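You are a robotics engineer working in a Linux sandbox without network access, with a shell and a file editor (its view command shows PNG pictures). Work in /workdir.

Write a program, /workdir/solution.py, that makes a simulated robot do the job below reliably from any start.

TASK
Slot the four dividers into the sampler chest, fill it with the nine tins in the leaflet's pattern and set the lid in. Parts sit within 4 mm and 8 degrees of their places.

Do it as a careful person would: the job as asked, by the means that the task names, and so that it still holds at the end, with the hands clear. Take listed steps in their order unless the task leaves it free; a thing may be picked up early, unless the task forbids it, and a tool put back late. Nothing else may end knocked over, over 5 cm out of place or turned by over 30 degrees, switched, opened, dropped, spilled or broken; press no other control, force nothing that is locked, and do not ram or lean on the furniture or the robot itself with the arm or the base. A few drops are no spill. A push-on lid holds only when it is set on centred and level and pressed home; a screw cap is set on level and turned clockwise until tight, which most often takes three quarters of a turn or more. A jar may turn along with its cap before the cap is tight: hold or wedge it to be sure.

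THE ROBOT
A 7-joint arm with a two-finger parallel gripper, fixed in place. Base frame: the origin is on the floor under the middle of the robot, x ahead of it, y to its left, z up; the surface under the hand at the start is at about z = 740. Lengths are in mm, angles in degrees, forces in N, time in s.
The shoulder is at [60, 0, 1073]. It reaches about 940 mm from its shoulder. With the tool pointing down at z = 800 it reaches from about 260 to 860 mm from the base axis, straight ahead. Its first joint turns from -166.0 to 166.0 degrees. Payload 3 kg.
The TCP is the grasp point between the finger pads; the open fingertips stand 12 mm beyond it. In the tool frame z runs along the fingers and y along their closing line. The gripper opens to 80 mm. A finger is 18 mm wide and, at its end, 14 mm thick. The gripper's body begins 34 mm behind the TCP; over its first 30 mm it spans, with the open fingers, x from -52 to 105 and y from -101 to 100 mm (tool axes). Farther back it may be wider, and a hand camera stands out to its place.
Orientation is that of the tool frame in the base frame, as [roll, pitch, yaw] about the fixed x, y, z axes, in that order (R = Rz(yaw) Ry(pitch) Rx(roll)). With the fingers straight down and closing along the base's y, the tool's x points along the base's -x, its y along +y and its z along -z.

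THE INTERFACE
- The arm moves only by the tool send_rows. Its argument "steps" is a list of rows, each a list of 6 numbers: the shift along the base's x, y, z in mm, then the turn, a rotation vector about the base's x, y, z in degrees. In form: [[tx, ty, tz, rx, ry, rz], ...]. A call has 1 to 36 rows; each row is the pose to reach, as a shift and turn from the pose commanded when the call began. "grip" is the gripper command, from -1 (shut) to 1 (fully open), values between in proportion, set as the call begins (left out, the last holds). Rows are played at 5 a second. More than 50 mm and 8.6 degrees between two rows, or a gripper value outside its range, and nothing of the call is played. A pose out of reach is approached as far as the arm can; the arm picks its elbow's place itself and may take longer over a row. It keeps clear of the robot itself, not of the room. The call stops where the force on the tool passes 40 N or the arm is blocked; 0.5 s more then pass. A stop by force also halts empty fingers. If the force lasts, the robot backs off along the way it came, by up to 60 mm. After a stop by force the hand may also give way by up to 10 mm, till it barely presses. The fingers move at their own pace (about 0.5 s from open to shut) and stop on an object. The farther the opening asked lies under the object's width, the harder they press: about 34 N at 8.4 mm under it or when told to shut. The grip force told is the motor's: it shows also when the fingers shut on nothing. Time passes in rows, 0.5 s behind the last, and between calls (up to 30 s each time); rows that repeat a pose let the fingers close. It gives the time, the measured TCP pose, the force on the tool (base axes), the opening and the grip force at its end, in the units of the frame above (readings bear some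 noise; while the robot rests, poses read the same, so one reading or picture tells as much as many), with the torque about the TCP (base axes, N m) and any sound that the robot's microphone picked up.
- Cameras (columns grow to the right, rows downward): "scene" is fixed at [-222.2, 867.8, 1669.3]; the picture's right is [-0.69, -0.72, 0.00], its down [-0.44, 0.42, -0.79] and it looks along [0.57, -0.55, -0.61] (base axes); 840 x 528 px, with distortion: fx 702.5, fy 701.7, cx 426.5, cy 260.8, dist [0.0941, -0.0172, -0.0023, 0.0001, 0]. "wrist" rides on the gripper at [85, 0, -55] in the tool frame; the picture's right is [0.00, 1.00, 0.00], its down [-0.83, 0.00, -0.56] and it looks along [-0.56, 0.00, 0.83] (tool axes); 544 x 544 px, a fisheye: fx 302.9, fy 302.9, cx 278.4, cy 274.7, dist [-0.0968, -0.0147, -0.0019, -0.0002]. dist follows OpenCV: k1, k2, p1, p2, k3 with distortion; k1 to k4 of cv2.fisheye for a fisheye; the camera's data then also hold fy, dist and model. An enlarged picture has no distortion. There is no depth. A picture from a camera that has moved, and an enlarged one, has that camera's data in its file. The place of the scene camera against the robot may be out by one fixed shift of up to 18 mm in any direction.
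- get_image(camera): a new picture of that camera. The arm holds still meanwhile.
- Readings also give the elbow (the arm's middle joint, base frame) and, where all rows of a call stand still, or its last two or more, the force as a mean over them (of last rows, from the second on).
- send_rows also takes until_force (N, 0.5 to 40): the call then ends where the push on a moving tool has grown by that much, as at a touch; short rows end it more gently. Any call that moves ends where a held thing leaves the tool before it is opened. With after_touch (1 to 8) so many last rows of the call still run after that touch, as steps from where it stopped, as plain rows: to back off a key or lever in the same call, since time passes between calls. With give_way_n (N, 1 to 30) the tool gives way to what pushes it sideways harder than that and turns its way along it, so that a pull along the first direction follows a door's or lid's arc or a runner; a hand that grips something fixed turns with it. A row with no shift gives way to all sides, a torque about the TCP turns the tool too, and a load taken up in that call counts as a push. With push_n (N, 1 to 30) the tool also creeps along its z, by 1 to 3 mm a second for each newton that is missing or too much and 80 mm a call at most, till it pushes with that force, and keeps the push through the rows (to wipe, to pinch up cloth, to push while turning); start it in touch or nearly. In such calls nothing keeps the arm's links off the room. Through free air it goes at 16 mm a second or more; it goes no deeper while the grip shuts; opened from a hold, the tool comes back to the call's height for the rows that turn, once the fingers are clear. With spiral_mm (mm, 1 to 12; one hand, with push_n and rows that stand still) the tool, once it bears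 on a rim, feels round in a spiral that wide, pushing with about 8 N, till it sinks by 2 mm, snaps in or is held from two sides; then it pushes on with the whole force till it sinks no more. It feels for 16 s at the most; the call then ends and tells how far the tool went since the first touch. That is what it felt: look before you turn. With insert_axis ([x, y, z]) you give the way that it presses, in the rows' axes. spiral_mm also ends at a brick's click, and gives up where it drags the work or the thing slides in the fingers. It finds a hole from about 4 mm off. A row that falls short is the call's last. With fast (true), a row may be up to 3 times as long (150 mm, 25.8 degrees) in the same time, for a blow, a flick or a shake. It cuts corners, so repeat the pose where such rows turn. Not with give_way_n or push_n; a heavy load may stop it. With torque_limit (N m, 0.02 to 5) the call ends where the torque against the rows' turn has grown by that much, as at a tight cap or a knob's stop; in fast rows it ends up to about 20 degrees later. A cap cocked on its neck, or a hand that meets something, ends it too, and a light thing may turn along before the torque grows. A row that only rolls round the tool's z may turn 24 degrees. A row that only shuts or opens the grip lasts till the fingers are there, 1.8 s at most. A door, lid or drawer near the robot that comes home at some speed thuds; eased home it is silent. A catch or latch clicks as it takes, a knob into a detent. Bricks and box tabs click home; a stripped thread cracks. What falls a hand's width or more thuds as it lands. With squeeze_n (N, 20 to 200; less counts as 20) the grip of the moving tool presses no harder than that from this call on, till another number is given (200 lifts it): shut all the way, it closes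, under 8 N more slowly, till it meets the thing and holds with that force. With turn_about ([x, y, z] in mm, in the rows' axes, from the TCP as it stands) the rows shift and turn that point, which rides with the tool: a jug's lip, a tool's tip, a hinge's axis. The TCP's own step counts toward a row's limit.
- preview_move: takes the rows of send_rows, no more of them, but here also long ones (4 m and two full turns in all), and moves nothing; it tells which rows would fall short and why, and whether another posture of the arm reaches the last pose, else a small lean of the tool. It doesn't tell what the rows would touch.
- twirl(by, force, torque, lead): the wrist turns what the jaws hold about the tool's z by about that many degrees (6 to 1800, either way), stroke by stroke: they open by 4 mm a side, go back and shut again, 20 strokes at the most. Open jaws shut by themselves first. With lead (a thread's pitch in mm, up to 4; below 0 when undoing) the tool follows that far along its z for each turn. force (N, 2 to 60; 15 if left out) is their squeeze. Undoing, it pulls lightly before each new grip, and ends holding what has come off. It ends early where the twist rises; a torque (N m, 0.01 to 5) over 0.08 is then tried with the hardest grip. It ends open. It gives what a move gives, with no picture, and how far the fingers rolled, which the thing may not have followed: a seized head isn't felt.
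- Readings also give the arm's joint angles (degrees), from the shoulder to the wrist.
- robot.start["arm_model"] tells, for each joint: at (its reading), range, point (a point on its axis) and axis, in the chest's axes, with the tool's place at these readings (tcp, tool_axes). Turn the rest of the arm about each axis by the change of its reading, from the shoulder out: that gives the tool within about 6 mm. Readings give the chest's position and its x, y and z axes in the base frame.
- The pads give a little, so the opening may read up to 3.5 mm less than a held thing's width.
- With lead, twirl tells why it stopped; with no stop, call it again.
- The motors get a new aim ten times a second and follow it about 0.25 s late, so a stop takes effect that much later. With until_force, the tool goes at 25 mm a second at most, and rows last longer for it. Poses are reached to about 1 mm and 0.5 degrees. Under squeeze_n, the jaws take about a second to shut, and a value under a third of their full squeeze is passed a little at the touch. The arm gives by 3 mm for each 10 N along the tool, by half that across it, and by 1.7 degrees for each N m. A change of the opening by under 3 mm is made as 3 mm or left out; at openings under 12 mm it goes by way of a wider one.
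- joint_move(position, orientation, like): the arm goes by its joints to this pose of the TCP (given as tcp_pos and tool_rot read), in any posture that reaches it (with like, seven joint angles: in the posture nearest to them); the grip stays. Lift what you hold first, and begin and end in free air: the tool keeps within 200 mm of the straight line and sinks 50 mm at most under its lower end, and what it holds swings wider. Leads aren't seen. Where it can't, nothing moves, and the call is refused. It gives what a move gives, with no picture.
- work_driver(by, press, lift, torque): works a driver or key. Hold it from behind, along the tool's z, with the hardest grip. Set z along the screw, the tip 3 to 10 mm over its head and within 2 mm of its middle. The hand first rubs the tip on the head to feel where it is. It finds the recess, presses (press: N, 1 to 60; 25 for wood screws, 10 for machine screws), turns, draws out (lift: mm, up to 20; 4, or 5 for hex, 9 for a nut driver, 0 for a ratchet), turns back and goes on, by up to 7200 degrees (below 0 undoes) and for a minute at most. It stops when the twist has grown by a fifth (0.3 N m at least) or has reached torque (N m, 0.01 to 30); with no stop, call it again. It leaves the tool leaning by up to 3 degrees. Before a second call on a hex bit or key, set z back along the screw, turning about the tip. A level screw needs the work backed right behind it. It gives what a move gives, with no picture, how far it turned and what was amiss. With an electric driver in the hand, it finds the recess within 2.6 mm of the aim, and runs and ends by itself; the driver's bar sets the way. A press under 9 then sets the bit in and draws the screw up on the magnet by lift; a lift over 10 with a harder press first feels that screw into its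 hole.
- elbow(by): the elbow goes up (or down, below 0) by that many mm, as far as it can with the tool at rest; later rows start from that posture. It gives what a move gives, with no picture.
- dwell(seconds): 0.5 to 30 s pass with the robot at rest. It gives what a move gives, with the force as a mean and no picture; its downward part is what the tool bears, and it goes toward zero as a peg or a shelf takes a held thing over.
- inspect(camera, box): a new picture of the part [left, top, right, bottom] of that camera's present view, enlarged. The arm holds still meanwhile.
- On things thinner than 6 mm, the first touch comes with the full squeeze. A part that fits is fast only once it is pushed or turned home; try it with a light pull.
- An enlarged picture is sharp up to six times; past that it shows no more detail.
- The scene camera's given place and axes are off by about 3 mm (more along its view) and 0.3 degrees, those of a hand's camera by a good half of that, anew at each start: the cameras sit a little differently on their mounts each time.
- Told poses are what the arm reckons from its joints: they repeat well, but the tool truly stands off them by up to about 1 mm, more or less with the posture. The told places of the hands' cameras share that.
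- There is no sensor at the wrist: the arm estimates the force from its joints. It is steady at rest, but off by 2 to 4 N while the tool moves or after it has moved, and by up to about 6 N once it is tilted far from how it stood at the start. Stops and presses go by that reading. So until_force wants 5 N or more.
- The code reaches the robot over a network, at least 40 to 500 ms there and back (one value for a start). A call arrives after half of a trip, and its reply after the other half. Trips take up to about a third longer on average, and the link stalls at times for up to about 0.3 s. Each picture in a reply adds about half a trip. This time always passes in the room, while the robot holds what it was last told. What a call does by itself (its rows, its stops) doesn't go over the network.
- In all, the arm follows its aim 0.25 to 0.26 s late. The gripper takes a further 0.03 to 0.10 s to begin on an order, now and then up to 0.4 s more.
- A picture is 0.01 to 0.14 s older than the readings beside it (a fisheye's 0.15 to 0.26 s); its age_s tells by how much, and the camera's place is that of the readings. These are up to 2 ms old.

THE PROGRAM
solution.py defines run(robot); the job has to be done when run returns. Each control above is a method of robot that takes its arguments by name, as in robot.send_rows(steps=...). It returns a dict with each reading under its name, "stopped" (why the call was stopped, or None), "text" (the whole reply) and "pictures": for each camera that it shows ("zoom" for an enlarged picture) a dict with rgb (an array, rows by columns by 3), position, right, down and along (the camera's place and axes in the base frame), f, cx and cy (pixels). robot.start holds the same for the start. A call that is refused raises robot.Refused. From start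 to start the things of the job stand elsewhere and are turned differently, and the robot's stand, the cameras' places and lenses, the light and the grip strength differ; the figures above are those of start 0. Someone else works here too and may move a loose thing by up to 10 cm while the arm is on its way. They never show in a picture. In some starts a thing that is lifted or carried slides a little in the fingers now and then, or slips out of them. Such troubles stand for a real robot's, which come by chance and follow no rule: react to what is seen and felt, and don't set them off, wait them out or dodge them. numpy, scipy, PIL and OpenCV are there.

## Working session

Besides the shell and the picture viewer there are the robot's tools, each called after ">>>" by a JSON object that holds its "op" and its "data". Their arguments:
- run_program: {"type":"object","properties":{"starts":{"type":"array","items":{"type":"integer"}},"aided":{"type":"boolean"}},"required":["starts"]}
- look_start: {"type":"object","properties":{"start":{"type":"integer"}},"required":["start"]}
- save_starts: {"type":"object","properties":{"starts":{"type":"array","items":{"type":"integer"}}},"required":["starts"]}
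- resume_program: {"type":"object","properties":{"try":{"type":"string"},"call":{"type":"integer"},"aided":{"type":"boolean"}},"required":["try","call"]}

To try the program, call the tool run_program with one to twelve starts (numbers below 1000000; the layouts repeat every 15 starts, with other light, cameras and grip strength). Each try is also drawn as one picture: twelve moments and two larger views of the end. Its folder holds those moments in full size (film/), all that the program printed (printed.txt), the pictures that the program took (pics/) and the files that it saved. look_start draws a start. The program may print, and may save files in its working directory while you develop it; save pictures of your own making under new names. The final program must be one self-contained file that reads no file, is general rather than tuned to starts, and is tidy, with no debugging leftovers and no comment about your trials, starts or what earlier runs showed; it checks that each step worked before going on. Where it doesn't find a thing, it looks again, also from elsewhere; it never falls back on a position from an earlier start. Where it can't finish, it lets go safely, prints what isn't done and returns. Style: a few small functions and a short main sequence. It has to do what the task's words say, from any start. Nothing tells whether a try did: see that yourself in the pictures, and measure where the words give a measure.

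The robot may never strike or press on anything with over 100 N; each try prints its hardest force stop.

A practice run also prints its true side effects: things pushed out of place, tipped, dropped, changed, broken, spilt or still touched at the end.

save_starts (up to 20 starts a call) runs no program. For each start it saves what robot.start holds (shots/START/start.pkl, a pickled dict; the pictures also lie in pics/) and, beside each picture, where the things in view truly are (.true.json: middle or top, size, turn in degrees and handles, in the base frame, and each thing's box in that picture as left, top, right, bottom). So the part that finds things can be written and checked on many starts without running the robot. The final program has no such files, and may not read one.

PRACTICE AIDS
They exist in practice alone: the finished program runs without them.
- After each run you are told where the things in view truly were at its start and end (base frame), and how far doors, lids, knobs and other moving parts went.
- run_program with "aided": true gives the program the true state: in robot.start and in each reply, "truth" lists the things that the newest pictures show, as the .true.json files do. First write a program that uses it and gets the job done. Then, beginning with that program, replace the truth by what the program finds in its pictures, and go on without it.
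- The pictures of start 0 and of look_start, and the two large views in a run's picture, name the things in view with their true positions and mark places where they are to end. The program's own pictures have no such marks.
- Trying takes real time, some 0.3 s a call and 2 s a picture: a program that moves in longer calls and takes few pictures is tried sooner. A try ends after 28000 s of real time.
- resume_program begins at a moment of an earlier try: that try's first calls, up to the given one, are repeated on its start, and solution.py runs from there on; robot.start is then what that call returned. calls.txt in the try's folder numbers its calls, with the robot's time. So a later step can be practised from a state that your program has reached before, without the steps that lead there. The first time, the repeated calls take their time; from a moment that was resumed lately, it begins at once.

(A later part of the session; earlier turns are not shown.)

View /tmp/pat.png

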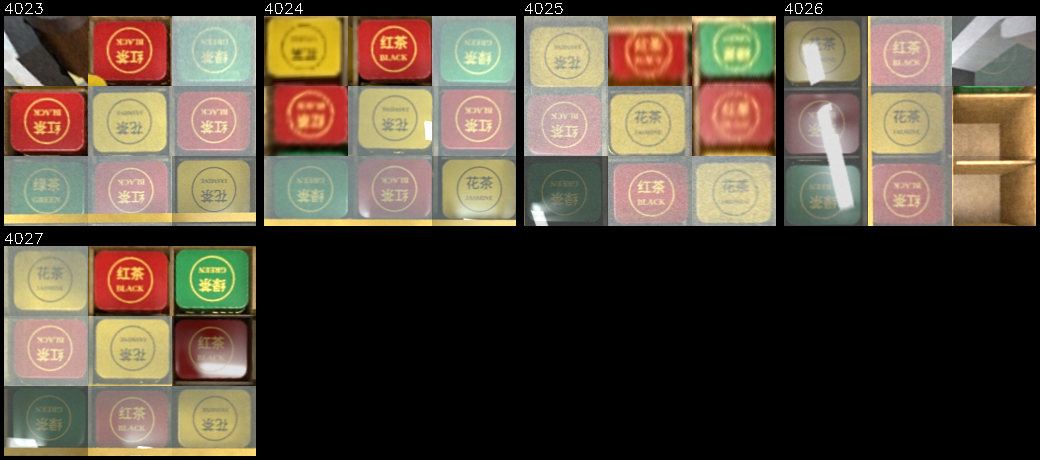

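```bash
cd /workdir; ls runs/038_start4026/film | tail -4; python3 - <<'E'
import cv2
im=cv2.imread('runs/038_start4026/film.png')[600:1000,750:1170]
cv2.imwrite('/tmp/b.png',cv2.resize(im,None,fx=1.8,fy=1.8,interpolation=cv2.INTER_CUBIC))
E
```

```text
08_273s.png
09_338s.png
10_401s.png
11_477s.png
```

View /tmp/b.png

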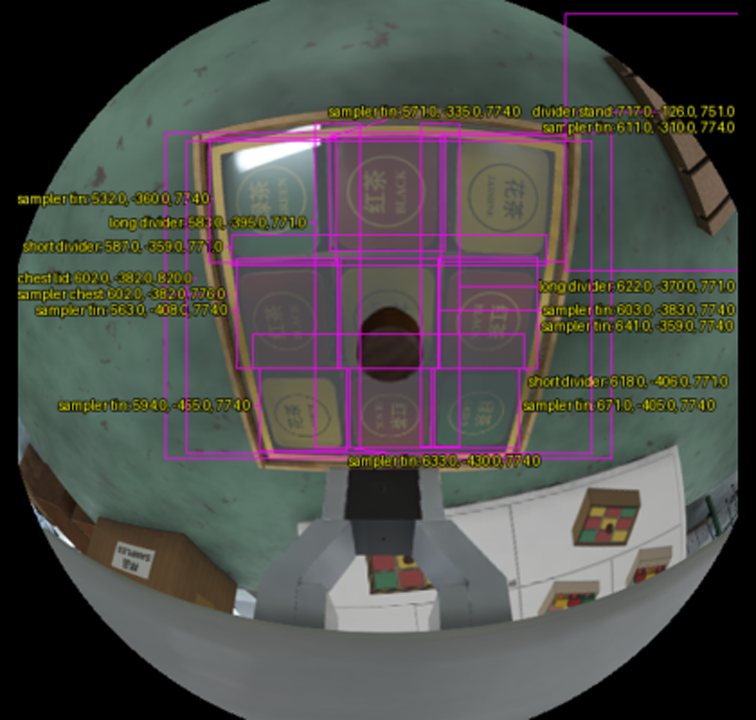

